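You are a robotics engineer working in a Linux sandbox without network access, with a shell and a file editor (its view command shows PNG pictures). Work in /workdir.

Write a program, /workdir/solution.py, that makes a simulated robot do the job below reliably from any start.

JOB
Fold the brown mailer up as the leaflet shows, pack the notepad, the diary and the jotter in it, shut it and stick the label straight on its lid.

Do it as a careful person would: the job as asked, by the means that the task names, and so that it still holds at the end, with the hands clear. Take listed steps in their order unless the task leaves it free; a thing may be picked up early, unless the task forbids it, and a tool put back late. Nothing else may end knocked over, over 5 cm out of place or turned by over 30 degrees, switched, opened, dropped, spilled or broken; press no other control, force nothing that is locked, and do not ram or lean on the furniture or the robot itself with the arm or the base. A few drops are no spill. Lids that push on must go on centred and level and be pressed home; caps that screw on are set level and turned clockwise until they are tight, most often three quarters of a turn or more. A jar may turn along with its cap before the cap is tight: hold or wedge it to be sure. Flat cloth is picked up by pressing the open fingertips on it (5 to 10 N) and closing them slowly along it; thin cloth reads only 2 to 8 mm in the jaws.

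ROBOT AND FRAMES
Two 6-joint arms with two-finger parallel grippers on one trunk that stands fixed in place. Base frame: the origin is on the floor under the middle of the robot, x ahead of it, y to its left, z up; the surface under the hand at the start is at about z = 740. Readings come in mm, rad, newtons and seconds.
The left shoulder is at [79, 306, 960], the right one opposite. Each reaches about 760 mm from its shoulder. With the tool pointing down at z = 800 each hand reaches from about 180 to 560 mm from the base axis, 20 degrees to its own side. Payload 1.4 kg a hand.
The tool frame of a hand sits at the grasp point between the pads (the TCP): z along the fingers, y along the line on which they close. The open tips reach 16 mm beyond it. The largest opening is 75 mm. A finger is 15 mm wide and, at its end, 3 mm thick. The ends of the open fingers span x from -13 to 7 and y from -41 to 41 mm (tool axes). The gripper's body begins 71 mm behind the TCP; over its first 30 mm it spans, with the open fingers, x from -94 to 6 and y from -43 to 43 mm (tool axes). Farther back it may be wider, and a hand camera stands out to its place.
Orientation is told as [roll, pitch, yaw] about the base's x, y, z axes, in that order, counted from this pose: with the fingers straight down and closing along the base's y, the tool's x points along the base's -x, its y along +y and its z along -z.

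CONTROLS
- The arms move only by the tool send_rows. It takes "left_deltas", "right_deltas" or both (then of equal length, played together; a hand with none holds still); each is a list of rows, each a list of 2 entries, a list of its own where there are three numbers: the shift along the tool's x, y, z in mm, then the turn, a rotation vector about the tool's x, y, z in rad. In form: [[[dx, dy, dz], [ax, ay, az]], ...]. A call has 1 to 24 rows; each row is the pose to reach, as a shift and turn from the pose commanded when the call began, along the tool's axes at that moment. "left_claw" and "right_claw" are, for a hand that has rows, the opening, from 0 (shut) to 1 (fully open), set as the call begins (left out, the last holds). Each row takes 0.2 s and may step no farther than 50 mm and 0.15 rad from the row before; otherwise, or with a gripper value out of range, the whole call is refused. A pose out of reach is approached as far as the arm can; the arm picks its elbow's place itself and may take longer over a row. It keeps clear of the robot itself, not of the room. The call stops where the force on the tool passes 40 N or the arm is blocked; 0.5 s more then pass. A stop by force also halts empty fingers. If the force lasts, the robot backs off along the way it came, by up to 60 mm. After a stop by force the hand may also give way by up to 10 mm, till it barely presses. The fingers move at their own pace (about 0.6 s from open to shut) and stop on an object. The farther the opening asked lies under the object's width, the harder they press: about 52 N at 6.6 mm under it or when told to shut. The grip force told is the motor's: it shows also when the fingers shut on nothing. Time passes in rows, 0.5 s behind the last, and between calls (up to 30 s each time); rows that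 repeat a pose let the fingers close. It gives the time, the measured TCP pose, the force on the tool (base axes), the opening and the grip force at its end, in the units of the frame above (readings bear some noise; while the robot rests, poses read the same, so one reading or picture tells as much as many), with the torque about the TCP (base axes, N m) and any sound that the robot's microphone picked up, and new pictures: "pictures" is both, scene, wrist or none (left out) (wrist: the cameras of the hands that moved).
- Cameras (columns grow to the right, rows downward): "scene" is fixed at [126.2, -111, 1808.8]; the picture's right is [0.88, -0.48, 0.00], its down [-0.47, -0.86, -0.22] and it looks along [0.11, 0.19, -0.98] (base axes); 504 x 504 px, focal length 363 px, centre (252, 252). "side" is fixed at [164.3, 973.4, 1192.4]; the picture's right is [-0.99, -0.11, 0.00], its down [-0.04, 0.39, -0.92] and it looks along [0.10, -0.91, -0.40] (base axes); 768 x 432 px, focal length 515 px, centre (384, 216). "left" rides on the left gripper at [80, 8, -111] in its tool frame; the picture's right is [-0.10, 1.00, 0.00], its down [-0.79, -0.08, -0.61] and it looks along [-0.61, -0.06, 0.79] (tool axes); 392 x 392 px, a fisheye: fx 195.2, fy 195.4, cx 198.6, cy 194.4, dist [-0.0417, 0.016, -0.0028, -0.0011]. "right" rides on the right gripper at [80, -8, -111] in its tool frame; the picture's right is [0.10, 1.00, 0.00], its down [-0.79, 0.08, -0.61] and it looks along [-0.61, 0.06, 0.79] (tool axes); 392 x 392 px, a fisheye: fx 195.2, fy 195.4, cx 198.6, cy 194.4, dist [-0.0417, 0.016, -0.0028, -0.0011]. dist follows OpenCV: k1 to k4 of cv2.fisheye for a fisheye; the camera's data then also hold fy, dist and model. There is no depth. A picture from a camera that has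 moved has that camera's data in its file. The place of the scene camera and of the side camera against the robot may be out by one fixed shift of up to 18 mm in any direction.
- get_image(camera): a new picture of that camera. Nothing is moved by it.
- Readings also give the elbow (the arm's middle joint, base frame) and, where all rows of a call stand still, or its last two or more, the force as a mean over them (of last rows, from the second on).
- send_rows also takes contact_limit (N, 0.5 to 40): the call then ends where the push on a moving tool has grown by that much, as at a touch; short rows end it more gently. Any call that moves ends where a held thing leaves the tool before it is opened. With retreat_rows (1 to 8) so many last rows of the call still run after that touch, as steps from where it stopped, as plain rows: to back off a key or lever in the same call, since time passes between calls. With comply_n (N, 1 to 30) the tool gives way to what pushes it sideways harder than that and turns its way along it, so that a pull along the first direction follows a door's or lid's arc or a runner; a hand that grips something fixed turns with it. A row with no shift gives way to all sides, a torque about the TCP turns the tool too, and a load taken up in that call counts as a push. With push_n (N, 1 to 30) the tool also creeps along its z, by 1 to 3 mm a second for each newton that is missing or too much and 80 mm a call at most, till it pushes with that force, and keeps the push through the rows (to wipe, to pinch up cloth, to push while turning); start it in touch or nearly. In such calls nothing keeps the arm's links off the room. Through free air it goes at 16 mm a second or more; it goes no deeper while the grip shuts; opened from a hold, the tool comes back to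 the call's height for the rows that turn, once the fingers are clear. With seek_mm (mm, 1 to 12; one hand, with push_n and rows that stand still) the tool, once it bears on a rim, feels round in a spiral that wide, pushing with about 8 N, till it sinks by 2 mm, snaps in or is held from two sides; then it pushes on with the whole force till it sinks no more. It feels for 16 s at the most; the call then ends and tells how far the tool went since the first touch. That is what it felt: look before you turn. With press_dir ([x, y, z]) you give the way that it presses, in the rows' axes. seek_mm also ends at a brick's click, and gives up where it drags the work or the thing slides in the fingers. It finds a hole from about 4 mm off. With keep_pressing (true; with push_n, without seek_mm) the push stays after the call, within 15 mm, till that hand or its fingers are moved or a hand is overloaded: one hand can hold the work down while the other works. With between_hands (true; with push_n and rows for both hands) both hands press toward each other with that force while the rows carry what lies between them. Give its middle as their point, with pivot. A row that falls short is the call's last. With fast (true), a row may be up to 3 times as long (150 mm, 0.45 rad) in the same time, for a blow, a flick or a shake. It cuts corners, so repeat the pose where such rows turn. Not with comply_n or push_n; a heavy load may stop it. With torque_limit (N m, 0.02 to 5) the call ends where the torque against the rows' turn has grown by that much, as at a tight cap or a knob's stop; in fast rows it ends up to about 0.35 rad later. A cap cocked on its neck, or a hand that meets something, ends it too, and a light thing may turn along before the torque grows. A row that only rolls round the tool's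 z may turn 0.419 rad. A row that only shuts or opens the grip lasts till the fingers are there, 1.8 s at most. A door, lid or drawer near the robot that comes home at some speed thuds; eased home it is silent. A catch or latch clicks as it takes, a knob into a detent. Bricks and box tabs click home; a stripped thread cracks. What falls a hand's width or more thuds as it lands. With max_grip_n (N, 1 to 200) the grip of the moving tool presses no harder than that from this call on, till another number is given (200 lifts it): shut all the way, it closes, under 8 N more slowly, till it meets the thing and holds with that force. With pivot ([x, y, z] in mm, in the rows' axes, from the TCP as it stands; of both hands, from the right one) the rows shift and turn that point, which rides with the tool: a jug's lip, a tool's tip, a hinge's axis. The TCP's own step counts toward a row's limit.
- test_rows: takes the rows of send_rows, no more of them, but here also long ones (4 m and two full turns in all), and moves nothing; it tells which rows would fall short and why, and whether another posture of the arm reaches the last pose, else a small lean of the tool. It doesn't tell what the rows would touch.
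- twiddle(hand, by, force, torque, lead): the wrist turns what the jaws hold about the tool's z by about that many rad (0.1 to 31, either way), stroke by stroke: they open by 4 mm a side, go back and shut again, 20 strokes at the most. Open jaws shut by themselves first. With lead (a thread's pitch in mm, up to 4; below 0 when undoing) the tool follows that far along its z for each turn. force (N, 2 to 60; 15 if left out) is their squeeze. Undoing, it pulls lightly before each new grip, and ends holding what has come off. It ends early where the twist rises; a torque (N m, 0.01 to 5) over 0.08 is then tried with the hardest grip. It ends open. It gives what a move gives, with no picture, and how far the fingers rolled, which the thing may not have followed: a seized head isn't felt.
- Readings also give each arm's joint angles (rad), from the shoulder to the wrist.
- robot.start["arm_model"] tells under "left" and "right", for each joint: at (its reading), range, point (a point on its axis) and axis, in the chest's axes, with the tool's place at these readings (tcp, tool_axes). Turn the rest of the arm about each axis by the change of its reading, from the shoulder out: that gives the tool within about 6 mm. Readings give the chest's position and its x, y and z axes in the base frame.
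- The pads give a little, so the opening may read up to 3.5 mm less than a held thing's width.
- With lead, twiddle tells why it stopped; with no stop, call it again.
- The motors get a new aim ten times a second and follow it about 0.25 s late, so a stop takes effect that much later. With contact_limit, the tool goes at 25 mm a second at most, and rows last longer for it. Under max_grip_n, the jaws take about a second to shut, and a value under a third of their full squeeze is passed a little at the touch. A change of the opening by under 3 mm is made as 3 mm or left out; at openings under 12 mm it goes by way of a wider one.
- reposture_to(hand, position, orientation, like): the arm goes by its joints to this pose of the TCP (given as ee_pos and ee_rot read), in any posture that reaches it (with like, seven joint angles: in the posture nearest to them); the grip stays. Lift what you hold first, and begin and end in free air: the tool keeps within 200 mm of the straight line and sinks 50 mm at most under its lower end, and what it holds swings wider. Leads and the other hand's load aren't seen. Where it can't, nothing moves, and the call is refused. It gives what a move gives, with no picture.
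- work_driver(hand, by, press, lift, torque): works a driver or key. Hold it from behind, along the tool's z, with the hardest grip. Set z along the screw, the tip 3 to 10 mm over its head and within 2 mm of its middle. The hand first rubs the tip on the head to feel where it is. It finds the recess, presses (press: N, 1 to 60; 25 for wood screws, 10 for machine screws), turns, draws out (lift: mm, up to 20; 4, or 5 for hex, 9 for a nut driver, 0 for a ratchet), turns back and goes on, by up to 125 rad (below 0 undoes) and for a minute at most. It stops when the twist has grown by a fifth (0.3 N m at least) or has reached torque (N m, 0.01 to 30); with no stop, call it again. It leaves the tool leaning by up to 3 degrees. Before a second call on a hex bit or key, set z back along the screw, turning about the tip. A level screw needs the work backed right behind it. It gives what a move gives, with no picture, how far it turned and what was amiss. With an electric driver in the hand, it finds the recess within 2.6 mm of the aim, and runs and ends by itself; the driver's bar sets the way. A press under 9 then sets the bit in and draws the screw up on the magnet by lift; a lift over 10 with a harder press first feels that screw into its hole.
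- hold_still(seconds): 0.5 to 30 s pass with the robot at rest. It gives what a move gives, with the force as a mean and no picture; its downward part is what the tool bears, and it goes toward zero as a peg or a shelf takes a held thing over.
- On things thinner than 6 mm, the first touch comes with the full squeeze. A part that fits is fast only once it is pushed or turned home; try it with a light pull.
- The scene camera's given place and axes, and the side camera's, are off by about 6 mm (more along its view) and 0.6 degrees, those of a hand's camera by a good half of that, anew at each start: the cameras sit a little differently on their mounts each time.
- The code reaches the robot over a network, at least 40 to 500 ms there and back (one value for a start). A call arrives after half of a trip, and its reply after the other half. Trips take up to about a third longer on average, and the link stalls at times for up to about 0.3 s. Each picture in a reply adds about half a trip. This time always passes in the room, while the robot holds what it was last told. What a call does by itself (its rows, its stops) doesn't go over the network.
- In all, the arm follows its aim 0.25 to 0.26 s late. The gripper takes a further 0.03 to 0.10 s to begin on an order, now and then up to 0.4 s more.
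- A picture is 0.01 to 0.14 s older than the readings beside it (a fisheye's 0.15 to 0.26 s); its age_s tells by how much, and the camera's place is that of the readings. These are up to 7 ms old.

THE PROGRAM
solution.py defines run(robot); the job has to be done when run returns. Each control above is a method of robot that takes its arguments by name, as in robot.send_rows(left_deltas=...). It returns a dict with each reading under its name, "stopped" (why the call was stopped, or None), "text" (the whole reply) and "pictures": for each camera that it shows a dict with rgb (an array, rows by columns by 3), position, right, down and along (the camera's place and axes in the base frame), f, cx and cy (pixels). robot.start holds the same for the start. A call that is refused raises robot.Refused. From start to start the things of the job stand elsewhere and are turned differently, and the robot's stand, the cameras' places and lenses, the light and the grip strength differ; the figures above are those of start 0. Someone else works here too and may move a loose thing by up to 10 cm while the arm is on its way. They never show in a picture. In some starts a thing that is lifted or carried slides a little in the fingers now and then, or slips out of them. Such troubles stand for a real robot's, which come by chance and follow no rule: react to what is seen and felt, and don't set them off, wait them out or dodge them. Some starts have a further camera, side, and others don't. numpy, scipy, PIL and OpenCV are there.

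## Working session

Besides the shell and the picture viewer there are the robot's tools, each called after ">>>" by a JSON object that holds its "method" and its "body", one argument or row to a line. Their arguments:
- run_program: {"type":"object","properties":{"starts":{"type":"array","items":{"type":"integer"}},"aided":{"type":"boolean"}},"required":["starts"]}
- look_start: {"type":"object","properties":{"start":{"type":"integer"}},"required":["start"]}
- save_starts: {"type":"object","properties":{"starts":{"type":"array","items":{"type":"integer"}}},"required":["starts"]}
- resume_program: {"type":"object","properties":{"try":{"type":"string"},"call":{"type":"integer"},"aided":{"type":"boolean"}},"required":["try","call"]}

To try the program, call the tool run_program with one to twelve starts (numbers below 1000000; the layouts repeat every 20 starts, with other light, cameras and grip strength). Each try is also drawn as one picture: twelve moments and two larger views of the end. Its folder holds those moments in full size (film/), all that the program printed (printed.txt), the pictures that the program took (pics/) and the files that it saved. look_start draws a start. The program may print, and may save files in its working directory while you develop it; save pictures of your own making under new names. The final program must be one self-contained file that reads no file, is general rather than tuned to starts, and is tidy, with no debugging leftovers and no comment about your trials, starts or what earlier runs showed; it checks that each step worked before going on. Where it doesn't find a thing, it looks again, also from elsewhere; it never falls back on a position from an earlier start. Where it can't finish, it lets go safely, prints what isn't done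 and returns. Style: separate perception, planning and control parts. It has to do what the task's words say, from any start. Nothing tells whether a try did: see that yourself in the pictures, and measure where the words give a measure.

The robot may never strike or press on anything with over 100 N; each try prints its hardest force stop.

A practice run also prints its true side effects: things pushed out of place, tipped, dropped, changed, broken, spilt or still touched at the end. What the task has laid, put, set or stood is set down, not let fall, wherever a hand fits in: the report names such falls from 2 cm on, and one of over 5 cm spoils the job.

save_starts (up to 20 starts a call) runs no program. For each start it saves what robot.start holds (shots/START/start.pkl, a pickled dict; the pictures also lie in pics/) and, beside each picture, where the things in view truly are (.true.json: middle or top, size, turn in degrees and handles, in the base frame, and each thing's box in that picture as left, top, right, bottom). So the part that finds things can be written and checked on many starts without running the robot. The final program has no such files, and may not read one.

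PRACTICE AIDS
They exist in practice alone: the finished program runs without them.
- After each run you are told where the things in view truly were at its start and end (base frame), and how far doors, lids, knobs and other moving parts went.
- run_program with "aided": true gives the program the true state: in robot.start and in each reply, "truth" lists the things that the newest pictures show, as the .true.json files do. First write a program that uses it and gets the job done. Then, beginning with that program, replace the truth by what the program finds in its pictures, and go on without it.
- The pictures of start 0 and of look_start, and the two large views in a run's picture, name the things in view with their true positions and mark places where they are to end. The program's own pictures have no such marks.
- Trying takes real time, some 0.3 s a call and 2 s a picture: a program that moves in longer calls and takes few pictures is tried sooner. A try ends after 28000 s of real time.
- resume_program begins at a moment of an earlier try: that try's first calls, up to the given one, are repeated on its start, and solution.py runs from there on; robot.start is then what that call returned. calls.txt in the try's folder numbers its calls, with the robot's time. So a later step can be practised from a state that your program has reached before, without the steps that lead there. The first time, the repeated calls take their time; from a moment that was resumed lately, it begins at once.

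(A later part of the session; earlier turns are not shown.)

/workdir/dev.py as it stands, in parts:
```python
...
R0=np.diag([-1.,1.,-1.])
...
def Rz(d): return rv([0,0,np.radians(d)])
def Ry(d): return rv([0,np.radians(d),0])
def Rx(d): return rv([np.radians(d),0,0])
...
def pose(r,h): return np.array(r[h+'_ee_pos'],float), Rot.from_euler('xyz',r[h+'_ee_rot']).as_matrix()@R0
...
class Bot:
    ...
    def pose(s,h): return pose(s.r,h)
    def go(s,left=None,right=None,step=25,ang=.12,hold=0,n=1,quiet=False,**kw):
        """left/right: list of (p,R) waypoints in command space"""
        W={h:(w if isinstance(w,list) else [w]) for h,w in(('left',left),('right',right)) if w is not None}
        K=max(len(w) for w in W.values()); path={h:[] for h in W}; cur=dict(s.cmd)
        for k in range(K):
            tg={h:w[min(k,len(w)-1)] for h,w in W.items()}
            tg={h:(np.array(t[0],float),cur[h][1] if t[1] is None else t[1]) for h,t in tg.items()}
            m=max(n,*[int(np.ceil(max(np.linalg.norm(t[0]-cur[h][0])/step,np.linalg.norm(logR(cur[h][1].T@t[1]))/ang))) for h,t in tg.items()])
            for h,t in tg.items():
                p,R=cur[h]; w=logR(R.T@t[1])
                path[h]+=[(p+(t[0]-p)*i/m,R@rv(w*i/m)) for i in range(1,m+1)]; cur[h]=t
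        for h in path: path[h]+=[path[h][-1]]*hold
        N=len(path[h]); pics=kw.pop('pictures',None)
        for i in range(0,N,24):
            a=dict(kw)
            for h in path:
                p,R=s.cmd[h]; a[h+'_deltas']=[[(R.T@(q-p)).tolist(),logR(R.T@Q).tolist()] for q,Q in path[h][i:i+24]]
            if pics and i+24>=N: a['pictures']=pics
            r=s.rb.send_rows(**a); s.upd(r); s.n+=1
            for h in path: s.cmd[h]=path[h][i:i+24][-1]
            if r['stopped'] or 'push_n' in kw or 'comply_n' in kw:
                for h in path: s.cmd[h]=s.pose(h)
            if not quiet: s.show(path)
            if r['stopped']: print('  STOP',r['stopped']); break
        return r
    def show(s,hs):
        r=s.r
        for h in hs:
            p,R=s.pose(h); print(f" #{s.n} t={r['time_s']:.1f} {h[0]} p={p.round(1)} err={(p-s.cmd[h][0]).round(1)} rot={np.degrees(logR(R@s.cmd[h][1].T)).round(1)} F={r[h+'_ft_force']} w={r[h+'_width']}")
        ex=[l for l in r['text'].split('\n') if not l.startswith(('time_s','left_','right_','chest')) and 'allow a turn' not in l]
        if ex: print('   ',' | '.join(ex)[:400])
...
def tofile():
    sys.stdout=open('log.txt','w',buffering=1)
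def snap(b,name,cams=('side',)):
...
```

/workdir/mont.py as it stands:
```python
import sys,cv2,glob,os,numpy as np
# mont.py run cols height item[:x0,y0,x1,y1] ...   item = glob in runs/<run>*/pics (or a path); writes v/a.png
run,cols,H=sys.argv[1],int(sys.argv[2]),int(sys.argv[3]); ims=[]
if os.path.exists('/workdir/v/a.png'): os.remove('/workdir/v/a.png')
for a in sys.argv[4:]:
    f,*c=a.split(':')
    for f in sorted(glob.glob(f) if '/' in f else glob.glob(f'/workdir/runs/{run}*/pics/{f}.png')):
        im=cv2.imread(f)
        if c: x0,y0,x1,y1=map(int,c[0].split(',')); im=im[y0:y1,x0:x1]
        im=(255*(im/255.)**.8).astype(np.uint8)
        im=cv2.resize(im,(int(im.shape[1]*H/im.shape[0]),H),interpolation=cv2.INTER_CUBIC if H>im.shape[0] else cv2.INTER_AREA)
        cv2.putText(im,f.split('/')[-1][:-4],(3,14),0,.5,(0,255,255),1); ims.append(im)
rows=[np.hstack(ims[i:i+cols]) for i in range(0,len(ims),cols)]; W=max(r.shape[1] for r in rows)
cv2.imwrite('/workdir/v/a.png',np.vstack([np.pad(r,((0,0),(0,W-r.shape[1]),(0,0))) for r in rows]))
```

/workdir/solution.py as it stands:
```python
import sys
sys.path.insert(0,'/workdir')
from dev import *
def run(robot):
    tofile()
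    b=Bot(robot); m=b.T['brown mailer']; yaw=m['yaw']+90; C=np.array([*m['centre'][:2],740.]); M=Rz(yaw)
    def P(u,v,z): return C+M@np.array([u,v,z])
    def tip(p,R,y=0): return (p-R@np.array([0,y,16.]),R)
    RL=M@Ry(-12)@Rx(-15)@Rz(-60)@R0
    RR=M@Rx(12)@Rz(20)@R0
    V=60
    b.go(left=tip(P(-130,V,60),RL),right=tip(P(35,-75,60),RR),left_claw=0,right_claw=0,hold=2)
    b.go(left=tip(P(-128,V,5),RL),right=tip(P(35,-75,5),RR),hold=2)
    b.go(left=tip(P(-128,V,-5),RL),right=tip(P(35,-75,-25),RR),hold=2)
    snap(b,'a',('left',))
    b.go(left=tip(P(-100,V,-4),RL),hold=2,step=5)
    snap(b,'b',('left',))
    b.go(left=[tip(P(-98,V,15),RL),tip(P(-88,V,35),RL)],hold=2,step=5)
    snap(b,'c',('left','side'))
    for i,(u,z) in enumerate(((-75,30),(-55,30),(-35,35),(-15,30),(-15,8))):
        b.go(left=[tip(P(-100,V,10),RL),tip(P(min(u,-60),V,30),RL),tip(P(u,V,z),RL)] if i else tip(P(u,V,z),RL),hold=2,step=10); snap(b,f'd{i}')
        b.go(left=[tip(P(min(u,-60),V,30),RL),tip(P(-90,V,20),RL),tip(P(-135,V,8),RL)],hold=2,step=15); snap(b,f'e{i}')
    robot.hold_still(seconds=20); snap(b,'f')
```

```bash
cd /workdir; cat runs/004*/log.txt | cut -c1-150; python3 mont.py 004 4 300 '[abc]_left:100,80,300,280' '[de][134]_side:200,120,520,400'
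```

```text
 #1 t=3.0 l p=[215.6 105.8 840.9] err=[ 7.  18.9 25.8] rot=[0.3 2.5 7.6] F=[2.0, -2.1, 0.9] w=0.0
 #1 t=3.0 r p=[352.2 -70.1 832.1] err=[-6.   4.9 16.4] rot=[-1.2 -0.5 -1.4] F=[-1.5, -1.2, 0.5] w=0.0
    left hand out of reach, approached as far as the arm can: row 11 (row 11: the arm would meet the robot's body; short by 6.0 mm and 0.017 rad)
 #2 t=4.4 l p=[215.1 105.8 789.1] err=[ 4.5 19.1 29. ] rot=[0.2 2.2 7.4] F=[0.0, -0.9, 2.9] w=0.0
 #2 t=4.4 r p=[353.  -69.8 777.9] err=[-5.2  5.2 17.2] rot=[-1.2 -0.6 -1.4] F=[0.6, 1.0, 1.0] w=0.0
    left hand out of reach, approached as far as the arm can: row 3 (row 3: the arm would meet the robot's body; short by 4.0 mm and 0.0 rad)
 #3 t=5.3 l p=[215.  105.9 789. ] err=[ 4.4 19.2 38.9] rot=[0.3 2.3 7.4] F=[-0.4, 0.8, 1.6] w=0.0
 #3 t=5.3 r p=[352.6 -70.8 762. ] err=[-5.6  4.2 31.3] rot=[-1.3 -0.4 -1.4] F=[-2.7, -0.7, 1.6] w=0.0
    left hand out of reach, approached as far as the arm can: row 1 (row 1: the arm would meet the robot's body; short by 5.0 mm and 0.0 rad)
  ANG a [333.0, 7.0, 741.0] -97.0 0 {}
 #5 t=7.9 l p=[241.2 109.9 786.4] err=[ 2.8 26.7 35.3] rot=[0.9 1.8 7.2] F=[-2.1, 0.7, 1.2] w=0.0
  ANG b [333.0, 7.0, 741.0] -97.0 0 {}
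 #7 t=11.1 l p=[253.1 110.3 819.3] err=[ 2.8 28.5 29.2] rot=[1.7 2.4 7.2] F=[-1.3, -0.9, -2.5] w=0.0
  ANG c [333.0, 7.0, 741.0] -97.0 0 {}
 #10 t=13.2 l p=[265.4 110.4 818.3] err=[ 2.2 30.2 33.2] rot=[1.4 2.3 7.3] F=[-3.4, 0.7, 0.1] w=0.0
  ANG d0 [333.0, 7.0, 741.0] -97.0 0 {}
 #12 t=16.0 l p=[209.  109.2 798.2] err=[ 5.4 21.7 35.1] rot=[1.1 2.8 7. ] F=[2.6, -2.3, -1.0] w=0.0
  ANG e0 [333.0, 7.0, 741.0] -97.0 0 {}
 #14 t=19.4 l p=[288.1 108.6 818.5] err=[ 5.1 30.8 33.4] rot=[0.9 1.7 7.3] F=[-2.7, 0.9, 0.0] w=0.0
  ANG d1 [333.0, 7.0, 741.0] -97.0 0 {}
 #16 t=22.5 l p=[208.2 108.5 798. ] err=[ 4.6 21.  34.9] rot=[1.1 2.8 7. ] F=[3.3, -1.2, -0.9] w=0.0
  ANG e1 [333.0, 7.0, 741.0] -97.0 0 {}
 #18 t=26.3 l p=[307.9 107.9 822.5] err=[ 5.  32.6 32.4] rot=[0.8 1.7 7.2] F=[-3.9, 0.5, 0.1] w=0.0
  ANG d2 [333.0, 7.0, 741.0] -97.0 0 {}
 #20 t=29.5 l p=[208.3 108.5 798.5] err=[ 4.7 21.  35.4] rot=[1.1 2.8 7. ] F=[3.0, -1.0, -1.5] w=0.0
  ANG e2 [333.0, 7.0, 741.0] -97.0 0 {}
 #22 t=33.8 l p=[327.2 107.5 817.2] err=[ 4.5 34.6 32.1] rot=[0.8 1.7 7.3] F=[-3.3, 1.5, 0.9] w=0.0
  ANG d3 [333.0, 7.0, 741.0] -97.0 0 {}
 #24 t=37.4 l p=[207.4 108.6 798.2] err=[ 3.8 21.1 35.1] rot=[1.1 2.8 7. ] F=[2.3, -2.4, -0.4] w=0.0
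  ANG e3 [333.0, 7.0, 741.0] -97.0 0 {}
 #26 t=41.8 l p=[324.8 110.3 794.9] err=[ 2.1 37.4 31.8] rot=[1.4 2.4 7.3] F=[-3.5, 1.5, 1.3] w=0.0
  ANG d4 [333.0, 7.0, 741.0] -97.0 0 {}
 #28 t=45.5 l p=[208.8 108.6 798.6] err=[ 5.2 21.1 35.5] rot=[1.1 2.8 7. ] F=[3.0, -1.3, -0.2] w=0.0
  ANG e4 [333.0, 7.0, 741.0] -97.0 0 {}
  ANG f [333.0, 7.0, 741.0] -97.0 0 {}
```

View /workdir/v/a.png

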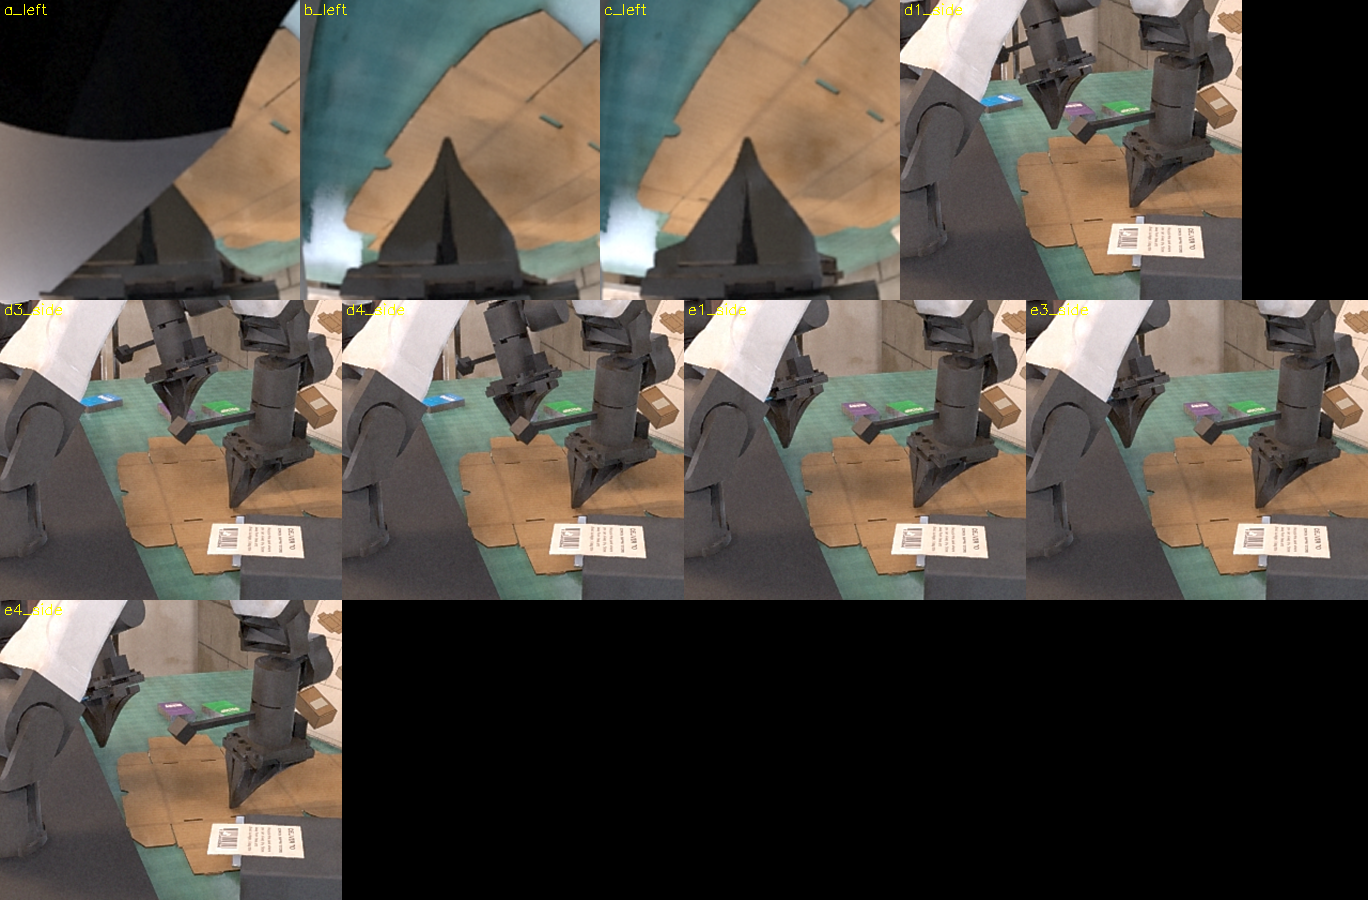

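```bash
cd /workdir; python3 - <<'E'
s=open('dev.py').read()
s=s.replace("""            if not quiet: s.show(path)
""","""            short='out of reach' in r['text']
            if short:
                for h in path: s.cmd[h]=s.pose(h)
            if not quiet or short: s.show(path)
            if short: raise RuntimeError('short')
""")
s=s.replace("and 'allow a turn' not in l]","and 'allow a turn' not in l]")
open('dev.py','w').write(s)
s=open('solution.py').read()
s=s.replace("RR=M@Rx(12)@Rz(20)@R0","RR=M@Rx(20)@Ry(-10)@Rz(10)@R0").replace("RL=M@Ry(-12)@Rx(-15)@Rz(-60)@R0","RL=M@Ry(-12)@Rx(-20)@Rz(-70)@R0")
open('solution.py','w').write(s)
E
```

```text
(no output)
```

>>> {"method": "run_program", "body": {
  "starts": [4],
  "aided": true
}}

```text
start 4: the program ran to its end; ended at 66 s after 31 calls; force stops 0; side effects: order box is still touched; picture: runs/005_start4/film.png
truly, at the start (base frame, mm): brown mailer middle [401.0, 107.0, 741.0], turned -95.0 degrees; notepad middle [380.0, 444.0, 748.0], turned 79.0 degrees; brown mailer inside top [405.0, 107.0, 743.0], turned -95.0 degrees; diary middle [557.0, 352.0, 748.0], turned 38.0 degrees; jotter middle [635.0, 451.0, 748.0], turned 5.0 degrees; label middle [559.0, -234.0, 815.0], turned -109.0 degrees; brown mailer right front ear middle [304.0, -16.0, 741.0], turned to -0.0 degrees (shut 90.0, open 0.0); brown mailer front wall middle [314.0, 115.0, 741.0], turned to 0.0 degrees (shut 90.0, open 0.0); brown mailer right outer wall middle [390.0, -30.0, 741.0], turned to 0.0 degrees (shut 90.0, open 0.0); brown mailer right wall top middle [387.0, -62.0, 741.0], turned to 0.0 degrees (shut 90.0, open 0.0); brown mailer right inner wall middle [384.0, -94.0, 741.0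], turned to 0.0 degrees (shut 90.0, open 0.0); brown mailer right back ear middle [477.0, -31.0, 741.0], turned to 0.0 degrees (shut 90.0, open 0.0); brown mailer back wall middle [489.0, 100.0, 741.0], turned to -0.0 degrees (shut 90.0, open 0.0); brown mailer left front ear middle [326.0, 245.0, 741.0], turned to -0.0 degrees (shut 90.0, open 0.0); brown mailer left outer wall middle [413.0, 244.0, 741.0], turned to 0.0 degrees (shut 90.0, open 0.0); brown mailer right lid wing middle [566.0, -26.0, 741.0], turned to 0.0 degrees (shut 90.0, open 0.0)
truly, at the end (base frame, mm): brown mailer middle [405.0, 112.0, 741.0], turned -95.0 degrees; notepad middle [380.0, 444.0, 748.0], turned 79.0 degrees; brown mailer inside top [409.0, 111.0, 743.0], turned -95.0 degrees; diary middle [557.0, 352.0, 748.0], turned 38.0 degrees; jotter middle [635.0, 451.0, 748.0], turned 5.0 degrees; label middle [559.0, -234.0, 815.0], turned -109.0 degrees; brown mailer right outer wall middle [394.0, -25.0, 741.0], turned to 0.0 degrees (shut 90.0, open 0.0); brown mailer right back ear middle [480.0, -26.0, 742.0], turned to 0.0 degrees (shut 90.0, open 0.0); brown mailer front wall middle [317.0, 119.0, 742.0], turned to 0.0 degrees (shut 90.0, open 0.0); brown mailer left front ear middle [329.0, 249.0, 742.0], turned to -0.0 degrees (shut 90.0, open 0.0); brown mailer back wall middle [493.0, 104.0, 741.0], turned to 0.0 degrees (shut 90.0, open 0.0); brown mailer right wall top middle [391.0, -58.0, 742.0], turned to -0.0 degrees (shut 90.0, open 0.0); brown mailer right inner wall middle [388.0, -89.0, 742.0], turned to -0.0 degrees (shut 90.0, open 0.0); brown mailer right front ear middle [308.0, -12.0, 742.0], turned to 0.0 degrees (shut 90.0, open 0.0); brown mailer right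 lid wing middle [570.0, -21.0, 742.0], turned to 0.0 degrees (shut 90.0, open 0.0); brown mailer lid middle [579.0, 97.0, 742.0], turned to -0.0 degrees (shut 90.0, open 0.0)
truly, parts that move: brown mailer right front ear turns from 90 (shut) to 0 (open) degrees: -0 at the start, -0 to -0 on the way, 0 at the end; brown mailer front wall turns from 90 (shut) to 0 (open) degrees: 0 at the start, 0 to 0 on the way, 0 at the end; brown mailer right outer wall turns from 90 (shut) to 0 (open) degrees: 0 at the start, 0 to 0 on the way, 0 at the end; brown mailer right wall top turns from 90 (shut) to 0 (open) degrees: 0 at the start, 0 to 0 on the way, -0 at the end; brown mailer right inner wall turns from 90 (shut) to 0 (open) degrees: 0 at the start, 0 to 0 on the way, -0 at the end; brown mailer right back ear turns from 90 (shut) to 0 (open) degrees: 0 at the start, 0 to 0 on the way, 0 at the end; brown mailer back wall turns from 90 (shut) to 0 (open) degrees: -0 at the start, -0 to -0 on the way, 0 at the end; brown mailer left front ear turns from 90 (shut) to 0 (open) degrees: -0 at the start, -0 to -0 on the way, -0 at the end
```

```bash
cd /workdir; cat runs/005*/log.txt | cut -c1-150; python3 mont.py 005 4 250 '[abc]_left:100,80,300,280' '[de][134]_side:280,130,520,330'
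```

```text
 #1 t=4.6 l p=[276.4 184.1 816.6] err=[2.3 0.3 1.9] rot=[-0.2 -0.4  0.1] F=[0.8, 1.6, 2.5] w=0.0
 #1 t=4.6 r p=[425.   24.  819.7] err=[-1.1 -0.1  4.9] rot=[-0.1 -0.3 -0.3] F=[-2.8, -1.6, 2.1] w=0.0
 #2 t=6.2 l p=[277.9 183.5 763. ] err=[ 1.8 -0.2  3.3] rot=[-0.2 -0.3  0.3] F=[-0.7, -1.2, 3.3] w=0.0
 #2 t=6.2 r p=[428.3  27.  767.5] err=[2.2 2.9 7.7] rot=[ 0.2 -0.7 -0.3] F=[-0.2, 0.9, 2.3] w=0.0
 #3 t=7.6 l p=[277.5 182.9 754.8] err=[ 1.4 -0.8  5.1] rot=[-0.1 -0.2  0.2] F=[-2.4, 1.6, 10.9] w=0.0
 #3 t=7.6 r p=[431.6  31.1 761.3] err=[ 5.5  7.  31.5] rot=[ 1.6 -1.1 -0.1] F=[-3.8, -4.1, 10.9] w=0.0
  ANG a [404.0, 110.0, 741.0] -95.0 0 {}
 #5 t=10.0 l p=[280.4 184.3 754.9] err=[-23.6   3.1   4.2] rot=[0.3 5.  1. ] F=[-10.0, 2.9, 20.1] w=0.0
  ANG b [404.0, 110.0, 741.0] -95.0 0 {}
 #7 t=12.9 l p=[311.6 180.2 785. ] err=[-4.3  0.  -4.7] rot=[0.2 0.8 0.1] F=[-0.6, -0.1, -2.1] w=0.0
  ANG c [404.0, 111.0, 741.0] -95.0 0 {}
 #10 t=14.6 l p=[325.  179.  784.9] err=[-3.9 -0.   0.2] rot=[0.2 0.1 0.2] F=[-3.7, 0.4, 2.0] w=0.0
  ANG d0 [404.0, 111.0, 741.0] -95.0 0 {}
 #12 t=17.2 l p=[268.7 185.5 761.8] err=[-0.4  1.2 -0.9] rot=[0.3 0.6 0.1] F=[3.1, 1.1, -1.7] w=0.0
  ANG e0 [404.0, 111.0, 741.0] -95.0 0 {}
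 #14 t=20.4 l p=[347.9 177.7 785.8] err=[-0.9  0.4  1.1] rot=[ 0.3 -0.5  0.4] F=[-3.2, 0.5, 0.6] w=0.0
  ANG d1 [404.0, 111.0, 741.0] -95.0 0 {}
 #16 t=23.2 l p=[269.5 185.  761.2] err=[ 0.4  0.7 -1.5] rot=[0.2 0.5 0. ] F=[3.0, 0.2, -0.8] w=0.0
  ANG e1 [404.0, 111.0, 741.0] -95.0 0 {}
 #18 t=26.7 l p=[368.3 175.1 790.3] err=[-0.4 -0.4  0.6] rot=[ 0.2 -0.5  0.1] F=[-3.9, -0.5, 0.4] w=0.0
  ANG d2 [404.0, 111.0, 741.0] -95.0 0 {}
 #20 t=29.7 l p=[268.7 185.3 761.4] err=[-0.4  1.  -1.3] rot=[ 0.1  0.6 -0. ] F=[3.8, -1.0, -1.8] w=0.0
  ANG e2 [404.0, 111.0, 741.0] -95.0 0 {}
 #22 t=33.6 l p=[387.9 173.5 786.1] err=[-0.7 -0.3  1.4] rot=[ 0.2 -0.5  0.3] F=[-3.7, 0.6, 1.1] w=0.0
  ANG d3 [404.0, 111.0, 741.0] -95.0 0 {}
 #24 t=37.0 l p=[269.5 184.6 761.6] err=[ 0.4  0.3 -1.1] rot=[0.2 0.5 0. ] F=[3.6, -0.2, -1.5] w=0.0
  ANG e3 [404.0, 111.0, 741.0] -95.0 0 {}
 #26 t=41.2 l p=[386.3 174.7 763.4] err=[-2.3  0.9  0.7] rot=[ 0.4 -0.1  0.2] F=[-3.7, -0.2, 1.6] w=0.0
  ANG d4 [404.0, 111.0, 741.0] -95.0 0 {}
 #28 t=44.5 l p=[268.9 185.1 761.9] err=[-0.2  0.8 -0.8] rot=[ 0.1  0.6 -0. ] F=[3.5, 0.3, -1.6] w=0.0
  ANG e4 [405.0, 111.0, 741.0] -95.0 0 {}
  ANG f [405.0, 112.0, 741.0] -95.0 0 {}
```

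View /workdir/v/a.png

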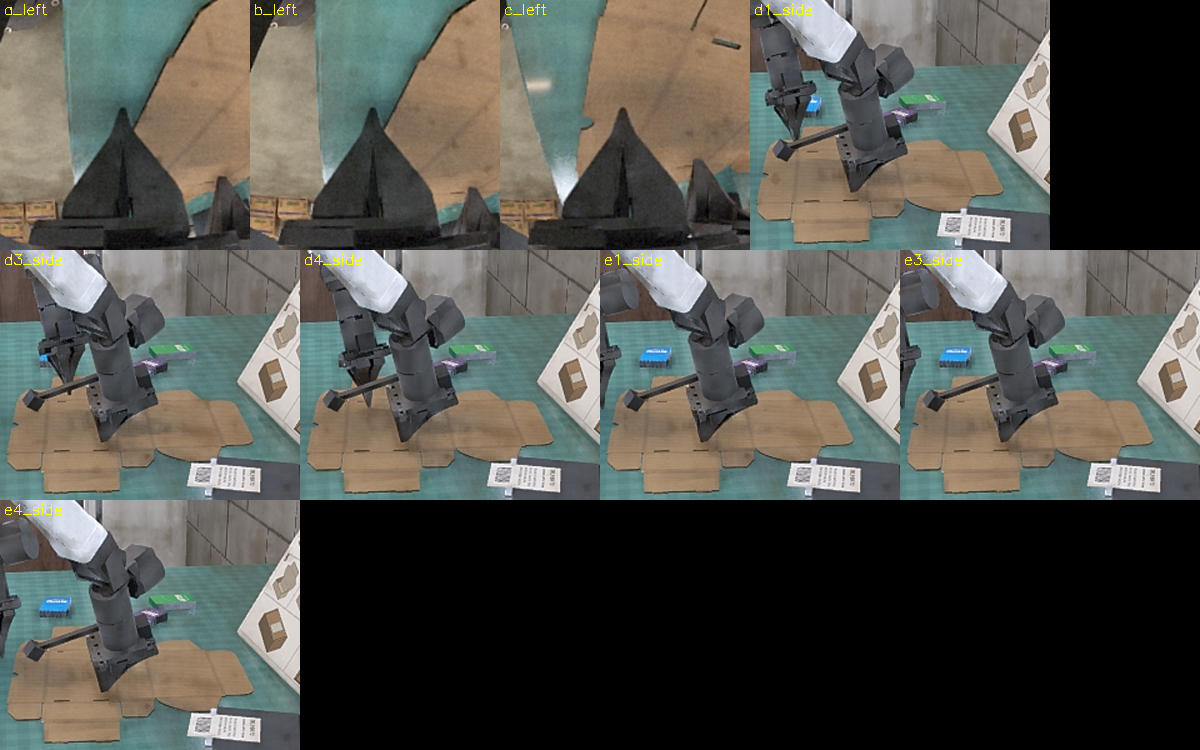

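```bash
cd /workdir; cat > solution.py <<'E'
import sys
sys.path.insert(0,'/workdir')
from dev import *
def run(robot):
    tofile()
    b=Bot(robot); m=b.T['brown mailer']; yaw=m['yaw']+90; C=np.array([*m['centre'][:2],740.]); M=Rz(yaw)
    def P(u,v,z): return C+M@np.array([u,v,z])
    def tip(p,R,y=0): return (p-R@np.array([0,y,16.]),R)
    RR=M@Rx(25)@Ry(-10)@Rz(10)@R0
    RL=M@Ry(-12)@Rz(-90)@R0
    V=85
    b.go(left=tip(P(-130,V,60),RL),right=tip(P(35,-95,60),RR),left_claw=0,right_claw=0,hold=2)
    b.go(left=tip(P(-124,V,5),RL),right=tip(P(35,-95,5),RR),hold=2)
    b.go(right=tip(P(35,-100,-25),RR),hold=2)
    b.go(left=tip(P(-124,V,-4),RL),hold=2)
    snap(b,'a',('left',))
    b.go(left=tip(P(-95,V,-4),RL),hold=2,step=5)
    snap(b,'b',('left',))
    b.go(left=tip(P(-95,V,4),RL),hold=2,step=1)
    snap(b,'b2',('left',))
    b.go(left=[tip(P(-95,V,15),RL),tip(P(-86,V,35),RL)],hold=2,step=5)
    s=snap(b,'c',('left','side'))
    if s['brown mailer front wall']['now']<5: return
    for i,(u,z) in enumerate(((-75,30),(-55,30),(-35,35),(-15,30),(-15,8))):
        b.go(left=[tip(P(-100,V,10),RL),tip(P(min(u,-60),V,30),RL),tip(P(u,V,z),RL)] if i else tip(P(u,V,z),RL),hold=2,step=10); snap(b,f'd{i}')
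        b.go(left=[tip(P(min(u,-60),V,30),RL),tip(P(-90,V,20),RL),tip(P(-135,V,5),RL)],hold=2,step=15); snap(b,f'e{i}')
    robot.hold_still(seconds=20); snap(b,'f')
E
```

```text
(no output)
```

>>> {"method": "run_program", "body": {
  "starts": [4],
  "aided": true
}}

```text
start 4: the program ran to its end; ended at 17 s after 12 calls; force stops 1, the hardest at 40 N; side effects: order box is still touched; picture: runs/006_start4/film.png
truly, at the start (base frame, mm): brown mailer middle [401.0, 107.0, 741.0], turned -95.0 degrees; notepad middle [380.0, 444.0, 748.0], turned 79.0 degrees; brown mailer inside top [405.0, 107.0, 743.0], turned -95.0 degrees; diary middle [557.0, 352.0, 748.0], turned 38.0 degrees; jotter middle [635.0, 451.0, 748.0], turned 5.0 degrees; label middle [559.0, -234.0, 815.0], turned -109.0 degrees; brown mailer right front ear middle [304.0, -16.0, 741.0], turned to -0.0 degrees (shut 90.0, open 0.0); brown mailer front wall middle [314.0, 115.0, 741.0], turned to 0.0 degrees (shut 90.0, open 0.0); brown mailer right outer wall middle [390.0, -30.0, 741.0], turned to 0.0 degrees (shut 90.0, open 0.0); brown mailer right wall top middle [387.0, -62.0, 741.0], turned to 0.0 degrees (shut 90.0, open 0.0); brown mailer right inner wall middle [384.0, -94.0, 741.0], turned to 0.0 degrees (shut 90.0, open 0.0); brown mailer right back ear middle [477.0, -31.0, 741.0], turned to 0.0 degrees (shut 90.0, open 0.0); brown mailer back wall middle [489.0, 100.0, 741.0], turned to -0.0 degrees (shut 90.0, open 0.0); brown mailer left front ear middle [326.0, 245.0, 741.0], turned to -0.0 degrees (shut 90.0, open 0.0); brown mailer left outer wall middle [413.0, 244.0, 741.0], turned to 0.0 degrees (shut 90.0, open 0.0); brown mailer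 right lid wing middle [566.0, -26.0, 741.0], turned to 0.0 degrees (shut 90.0, open 0.0)
truly, at the end (base frame, mm): brown mailer middle [408.0, 113.0, 741.0], turned -96.0 degrees; notepad middle [380.0, 444.0, 748.0], turned 79.0 degrees; brown mailer inside top [412.0, 112.0, 743.0], turned -96.0 degrees; diary middle [557.0, 352.0, 748.0], turned 38.0 degrees; jotter middle [635.0, 451.0, 748.0], turned 5.0 degrees; label middle [559.0, -234.0, 815.0], turned -109.0 degrees; brown mailer right outer wall middle [394.0, -24.0, 742.0], turned to 0.0 degrees (shut 90.0, open 0.0); brown mailer right back ear middle [481.0, -26.0, 742.0], turned to 0.0 degrees (shut 90.0, open 0.0); brown mailer left front ear middle [334.0, 252.0, 742.0], turned to -0.0 degrees (shut 90.0, open 0.0); brown mailer right wall top middle [391.0, -56.0, 742.0], turned to -0.0 degrees (shut 90.0, open 0.0); brown mailer front wall middle [320.0, 121.0, 742.0], turned to 0.0 degrees (shut 90.0, open 0.0); brown mailer right inner wall middle [388.0, -88.0, 742.0], turned to -0.0 degrees (shut 90.0, open 0.0); brown mailer back wall middle [495.0, 104.0, 741.0], turned to -0.0 degrees (shut 90.0, open 0.0); brown mailer right front ear middle [308.0, -9.0, 742.0], turned to 0.0 degrees (shut 90.0, open 0.0); brown mailer left outer wall middle [421.0, 250.0, 742.0], turned to 0.0 degrees (shut 90.0, open 0.0); brown mailer right lid wing middle [571.0, -22.0, 742.0], turned to 0.0 degrees (shut 90.0, open 0.0)
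truly, parts that move: brown mailer right front ear turns from 90 (shut) to 0 (open) degrees: -0 at the start, -0 to -0 on the way, 0 at the end; brown mailer front wall turns from 90 (shut) to 0 (open) degrees: 0 at the start, 0 to 0 on the way, 0 at the end; brown mailer right outer wall turns from 90 (shut) to 0 (open) degrees: 0 at the start, 0 to 0 on the way, 0 at the end; brown mailer right wall top turns from 90 (shut) to 0 (open) degrees: 0 at the start, 0 to 0 on the way, -0 at the end; brown mailer right inner wall turns from 90 (shut) to 0 (open) degrees: 0 at the start, 0 to 0 on the way, -0 at the end; brown mailer right back ear turns from 90 (shut) to 0 (open) degrees: 0 at the start, 0 to 0 on the way, 0 at the end; brown mailer back wall turns from 90 (shut) to 0 (open) degrees: -0 at the start, -0 to -0 on the way, -0 at the end; brown mailer left front ear turns from 90 (shut) to 0 (open) degrees: -0 at the start, -0 to -0 on the way, -0 at the end
```

```bash
cd /workdir; cat runs/006*/log.txt | cut -c1-130; python3 mont.py 006 4 250 '[abc]*_left:100,80,300,280' '[de][14]_side:280,130,520,330'
```

```text
 #1 t=4.6 l p=[271.8 207.3 814.2] err=[-3.8  4.  -1.5] rot=[0.1 0.9 0.5] F=[-1.3, 3.0, 1.2] w=0.0
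 #1 t=4.6 r p=[425.2   4.1 819.7] err=[1.  1.2 5.4] rot=[-0.2 -0.4 -0.3] F=[-1.7, -0.8, 2.4] w=0.0
 #2 t=6.2 l p=[281.8 201.5 763.5] err=[ 0.2 -1.3  2.8] rot=[-0.4 -0.1  0.1] F=[-1.7, -1.8, 2.9] w=0.0
 #2 t=6.2 r p=[426.9   5.  766.9] err=[2.7 2.1 7.6] rot=[ 0.1 -0.6 -0.2] F=[-0.2, 0.9, 2.4] w=0.0
 #3 t=7.6 r p=[431.3   8.4 760.7] err=[ 7.5 10.5 31.4] rot=[ 2.9 -1.   0.3] F=[-2.7, -2.1, 10.9] w=0.0
 #4 t=8.7 l p=[285.6 199.8 757.7] err=[0. 0. 0.] rot=[0. 0. 0.] F=[0.4, -1.1, -0.6] w=0.0
    stops so far: 1, the hardest at 40 N | stopped in row 3 (left hand): the force on the tool passed its limit at 40 N (the readi
  STOP stopped in row 3 (left hand): the force on the tool passed its limit at 40 N (the readings are from after the stop); the co
  ANG a [405.0, 112.0, 741.0] -94.0 0 {}
 #6 t=11.0 l p=[287.8 201.9 756.4] err=[-22.7   1.7   4.7] rot=[0.2 4.2 0.1] F=[-10.8, -2.6, 18.7] w=0.4
    stops so far: 1, the hardest at 40 N
  ANG b [405.0, 112.0, 741.0] -94.0 0 {}
 #8 t=13.8 l p=[287.9 201.9 756.8] err=[-22.6   1.7  -2.9] rot=[0.2 4.3 0.2] F=[-7.2, -3.2, 7.4] w=0.3
    stops so far: 1, the hardest at 40 N
  ANG b2 [405.0, 112.0, 741.0] -94.0 0 {}
 #10 t=16.5 l p=[311.5 201.2 784.5] err=[-7.9  1.7 -6.2] rot=[-0.1  1.6  0.1] F=[-1.7, -0.2, -2.6] w=0.0
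    stops so far: 1, the hardest at 40 N
  ANG c [408.0, 113.0, 741.0] -96.0 0 {}
```

View /workdir/v/a.png

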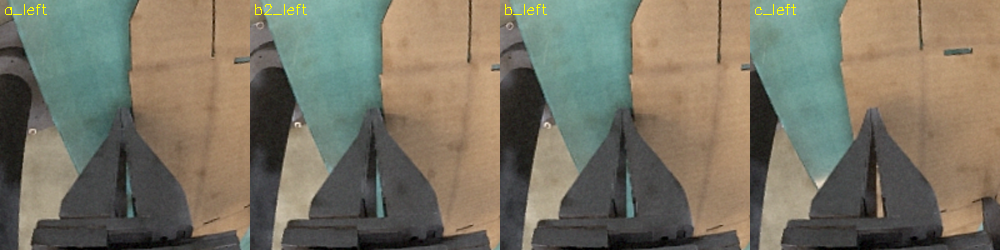

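```bash
cd /workdir; tail -3 runs/003*/calls.txt; cat > solution.py <<'E'
import sys
sys.path.insert(0,'/workdir')
from dev import *
def run(robot):
    tofile()
    b=Bot(robot); yaw=-7; C=np.array([333,7,740.]); M=Rz(yaw)
    def P(u,v,z): return C+M@np.array([u,v,z])
    def tip(p,R,y=0): return (p-R@np.array([0,y,16.]),R)
    RL=M@Rx(-20)@R0; RR=M@R0
    b.cmd={'left':tip(P(0,205,35),RL,37.5),'right':tip(P(0,-50,-8),RR)}
    b.go(right=tip(P(0,-50,-25),RR),step=5)
    b.go(left=[tip(P(0,195,55),RL,37.5),tip(P(0,175,75),RL,37.5),tip(P(0,150,85),RL,37.5)],hold=2,step=5); snap(b,'a',('left','side'))
    b.go(left=[tip(P(0,130,60),RL,37.5)],hold=2,step=5); snap(b,'b',('left','side'))
    b.go(left=[tip(P(0,200,60),RL,37.5),tip(P(0,260,120),RL,37.5),tip(P(0,280,140),RL,37.5)],hold=2); snap(b,'c',('left','side'))
    RL=M@Rx(-45)@R0
    b.go(left=[tip(P(0,260,30),RL),tip(P(0,240,8),RL)],hold=2,left_claw=0); snap(b,'d',('left','side'))
    for i,(v,z) in enumerate(((112,35),(90,40),(70,35))):
        b.go(left=[tip(P(0,150,10),RL),tip(P(0,120,30),RL),tip(P(0,v,z),RL)],hold=2,step=10); snap(b,f'e{i}',('left','side'))
        b.go(left=[tip(P(0,120,30),RL),tip(P(0,230,10),RL)],hold=2,step=15); snap(b,f'f{i}',('left','side'))
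    robot.hold_still(seconds=20); snap(b,'g',('left','side'))
E
```

```text
27 28.3 s send_rows
28 28.5 s get_image
29 28.8 s get_image
```

>>> {"method": "resume_program", "body": {
  "try": "runs/003_start5",
  "call": 27,
  "aided": true
}}

```text
start 5: the program ran to its end; ended at 93 s after 34 calls; force stops 0; side effects: order box is still touched; picture: runs/007_start5/film.png
truly, at the start (base frame, mm): brown mailer middle [333.0, 7.0, 741.0], turned -97.0 degrees; notepad middle [252.0, 469.0, 748.0], turned 24.0 degrees; brown mailer inside top [337.0, 6.0, 743.0], turned -97.0 degrees; diary middle [395.0, 364.0, 748.0], turned 93.0 degrees; jotter middle [486.0, 336.0, 748.0], turned -78.0 degrees; label middle [294.0, -288.0, 815.0], turned -113.0 degrees; brown mailer front wall middle [245.0, 17.0, 741.0], turned to 0.0 degrees (shut 90.0, open 0.0); brown mailer right front ear middle [231.0, -113.0, 741.0], turned to -0.0 degrees (shut 90.0, open 0.0); brown mailer right outer wall middle [317.0, -130.0, 741.0], turned to -0.0 degrees (shut 90.0, open 0.0); brown mailer right wall top middle [313.0, -162.0, 741.0], turned to -0.0 degrees (shut 90.0, open 0.0); brown mailer back wall middle [420.0, -4.0, 742.0], turned to 0.0 degrees (shut 90.0, open 0.0); brown mailer right back ear middle [403.0, -134.0, 742.0], turned to -0.0 degrees (shut 90.0, open 0.0); brown mailer right inner wall middle [309.0, -194.0, 741.0], turned to -0.0 degrees (shut 90.0, open 0.0); brown mailer left front ear middle [262.0, 147.0, 741.0], turned to -0.0 degrees (shut 90.0, open 0.0); brown mailer left outer wall middle [349.0, 143.0, 741.0], turned to -0.0 degrees (shut 90.0, open 0.0); brown mailer left wall top middle [353.0, 175.0, 741.0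], turned to -0.0 degrees (shut 90.0, open 0.0)
truly, at the end (base frame, mm): brown mailer middle [335.0, -19.0, 741.0], turned -100.0 degrees; notepad middle [252.0, 469.0, 748.0], turned 24.0 degrees; brown mailer inside top [339.0, -20.0, 743.0], turned -100.0 degrees; diary middle [395.0, 364.0, 748.0], turned 93.0 degrees; jotter middle [486.0, 336.0, 748.0], turned -78.0 degrees; label middle [292.0, -307.0, 815.0], turned -106.0 degrees; brown mailer left inner wall middle [367.0, 170.0, 766.0], turned to 6.2 degrees (shut 90.0, open 0.0); brown mailer right outer wall middle [312.0, -155.0, 742.0], turned to 0.1 degrees (shut 90.0, open 0.0); brown mailer back wall middle [422.0, -33.0, 742.0], turned to 0.1 degrees (shut 90.0, open 0.0); brown mailer left wall top middle [363.0, 148.0, 744.0], turned to 38.2 degrees (shut 90.0, open 0.0); brown mailer front wall middle [249.0, -4.0, 742.0], turned to 0.1 degrees (shut 90.0, open 0.0); brown mailer right back ear middle [399.0, -162.0, 742.0], turned to 0.1 degrees (shut 90.0, open 0.0); brown mailer right front ear middle [228.0, -134.0, 742.0], turned to 0.0 degrees (shut 90.0, open 0.0); brown mailer right wall top middle [307.0, -186.0, 742.0], turned to 0.0 degrees (shut 90.0, open 0.0); brown mailer left outer wall middle [358.0, 117.0, 742.0], turned to 0.0 degrees (shut 90.0, open 0.0); brown mailer left front ear middle [271.0, 125.0, 742.0], turned to 0.0 degrees (shut 90.0, open 0.0)
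truly, parts that move: brown mailer front wall turns from 90 (shut) to 0 (open) degrees: 0 at the start, 0 to 0.1 on the way, 0.1 at the end; brown mailer right front ear turns from 90 (shut) to 0 (open) degrees: -0 at the start, -0 to -0 on the way, 0 at the end; brown mailer right outer wall turns from 90 (shut) to 0 (open) degrees: -0 at the start, -0 to 0.1 on the way, 0.1 at the end; brown mailer right wall top turns from 90 (shut) to 0 (open) degrees: -0 at the start, -0 to 0.1 on the way, 0 at the end; brown mailer back wall turns from 90 (shut) to 0 (open) degrees: 0 at the start, 0 to 0.1 on the way, 0.1 at the end; brown mailer right back ear turns from 90 (shut) to 0 (open) degrees: -0 at the start, -0 to 0.1 on the way, 0.1 at the end; brown mailer right inner wall turns from 90 (shut) to 0 (open) degrees: -0 at the start, -0 to -0 on the way, -0 at the end; brown mailer left front ear turns from 90 (shut) to 0 (open) degrees: -0 at the start, -0 to -0 on the way, 0 at the end
```

```bash
cd /workdir; cat runs/007*/log.txt | cut -c1-130; python3 mont.py 007 5 250 '[a-f]*_left:50,50,350,300'
```

```text
 #1 t=29.8 r p=[327.  -40.8 758.6] err=[ 0.1  1.8 27.6] rot=[ 0.2 -0.   0.1] F=[-3.4, -3.4, 14.6] w=0.0
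 #2 t=34.3 l p=[345.9 132.2 845.5] err=[-1.8  5.9 -7.4] rot=[1.2 0.6 0.2] F=[-0.7, 1.6, -2.6] w=75.0
  ANG a [331.0, 3.0, 741.0] -95.0 0 {'liw': -1.6, 'lwt': 9.2}
 #5 t=37.5 l p=[349.  108.3 831.7] err=[3.8 1.8 3.8] rot=[ 0.2 -0.7  0.2] F=[0.5, 0.8, 2.1] w=75.0
  ANG b [331.0, 3.0, 741.0] -95.0 0 {'liw': -1.6, 'lwt': 9.2}
 #8 t=41.0 l p=[360.8 255.5 902.1] err=[-2.7  0.1 -5.8] rot=[0.7 1.2 0.1] F=[-1.4, -0.6, -1.9] w=75.0
  ANG c [331.0, 3.0, 741.0] -95.0 0 {'liw': -1.6, 'lwt': 9.2}
 #11 t=44.5 l p=[365.9 259.8 761.9] err=[2.3 3.4 2.6] rot=[ 0.7 -0.7 -0.4] F=[-0.9, 1.2, 0.7] w=0.0
  ANG d [331.0, 3.0, 741.0] -95.0 0 {'liw': -1.6, 'lwt': 9.2}
 #14 t=49.2 l p=[361.3 223.9 755.3] err=[ 13.3  94.5 -31. ] rot=[21.9 -3.5  1.5] F=[2.7, 30.0, 5.6] w=0.0
  ANG e0 [332.0, -3.0, 741.0] -96.0 0 {'liw': -2.4, 'lwt': 8.7}
 #17 t=52.8 l p=[361.9 248.  761.6] err=[-0.5  1.5  0.3] rot=[ 1.1 -0.3 -0.2] F=[-3.5, -1.6, 2.1] w=0.0
  ANG f0 [332.0, -3.0, 741.0] -96.0 0 {'liw': 0.6, 'lwt': 11.9}
 #20 t=57.9 l p=[356.8 113.3 793.4] err=[11.5  5.7  2.1] rot=[ 1.5 -2.9  0.6] F=[0.7, 2.5, 1.5] w=0.0
  ANG e1 [335.0, -19.0, 741.0] -100.0 0 {'liw': 18.1, 'low': 8.1, 'lwt': 117.0}
 #23 t=61.8 l p=[362.5 243.  763.5] err=[ 0.1 -3.5  2.2] rot=[-0.4 -0.4  0.2] F=[-3.9, -2.1, 1.9] w=0.0
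  ANG f1 [335.0, -19.0, 741.0] -100.0 0 {'liw': 9.7, 'low': 0.6, 'lwt': 62.4}
 #26 t=67.3 l p=[344.5  90.5 782.7] err=[ 1.6  2.8 -3.6] rot=[0.6 0.  0.4] F=[3.0, 0.6, -0.6] w=0.0
  ANG e2 [335.0, -19.0, 741.0] -100.0 0 {'liw': 13.7, 'low': 0.6, 'lwt': 115.4}
 #29 t=71.4 l p=[362.8 243.1 764.2] err=[ 0.4 -3.4  2.9] rot=[-0.5 -0.5  0.2] F=[-3.0, -1.1, 0.9] w=0.0
  ANG f2 [335.0, -19.0, 741.0] -99.0 0 {'liw': 6.1, 'lwt': 38.2}
  ANG g [335.0, -19.0, 741.0] -100.0 0 {'liw': 6.2, 'lwt': 38.2}
```

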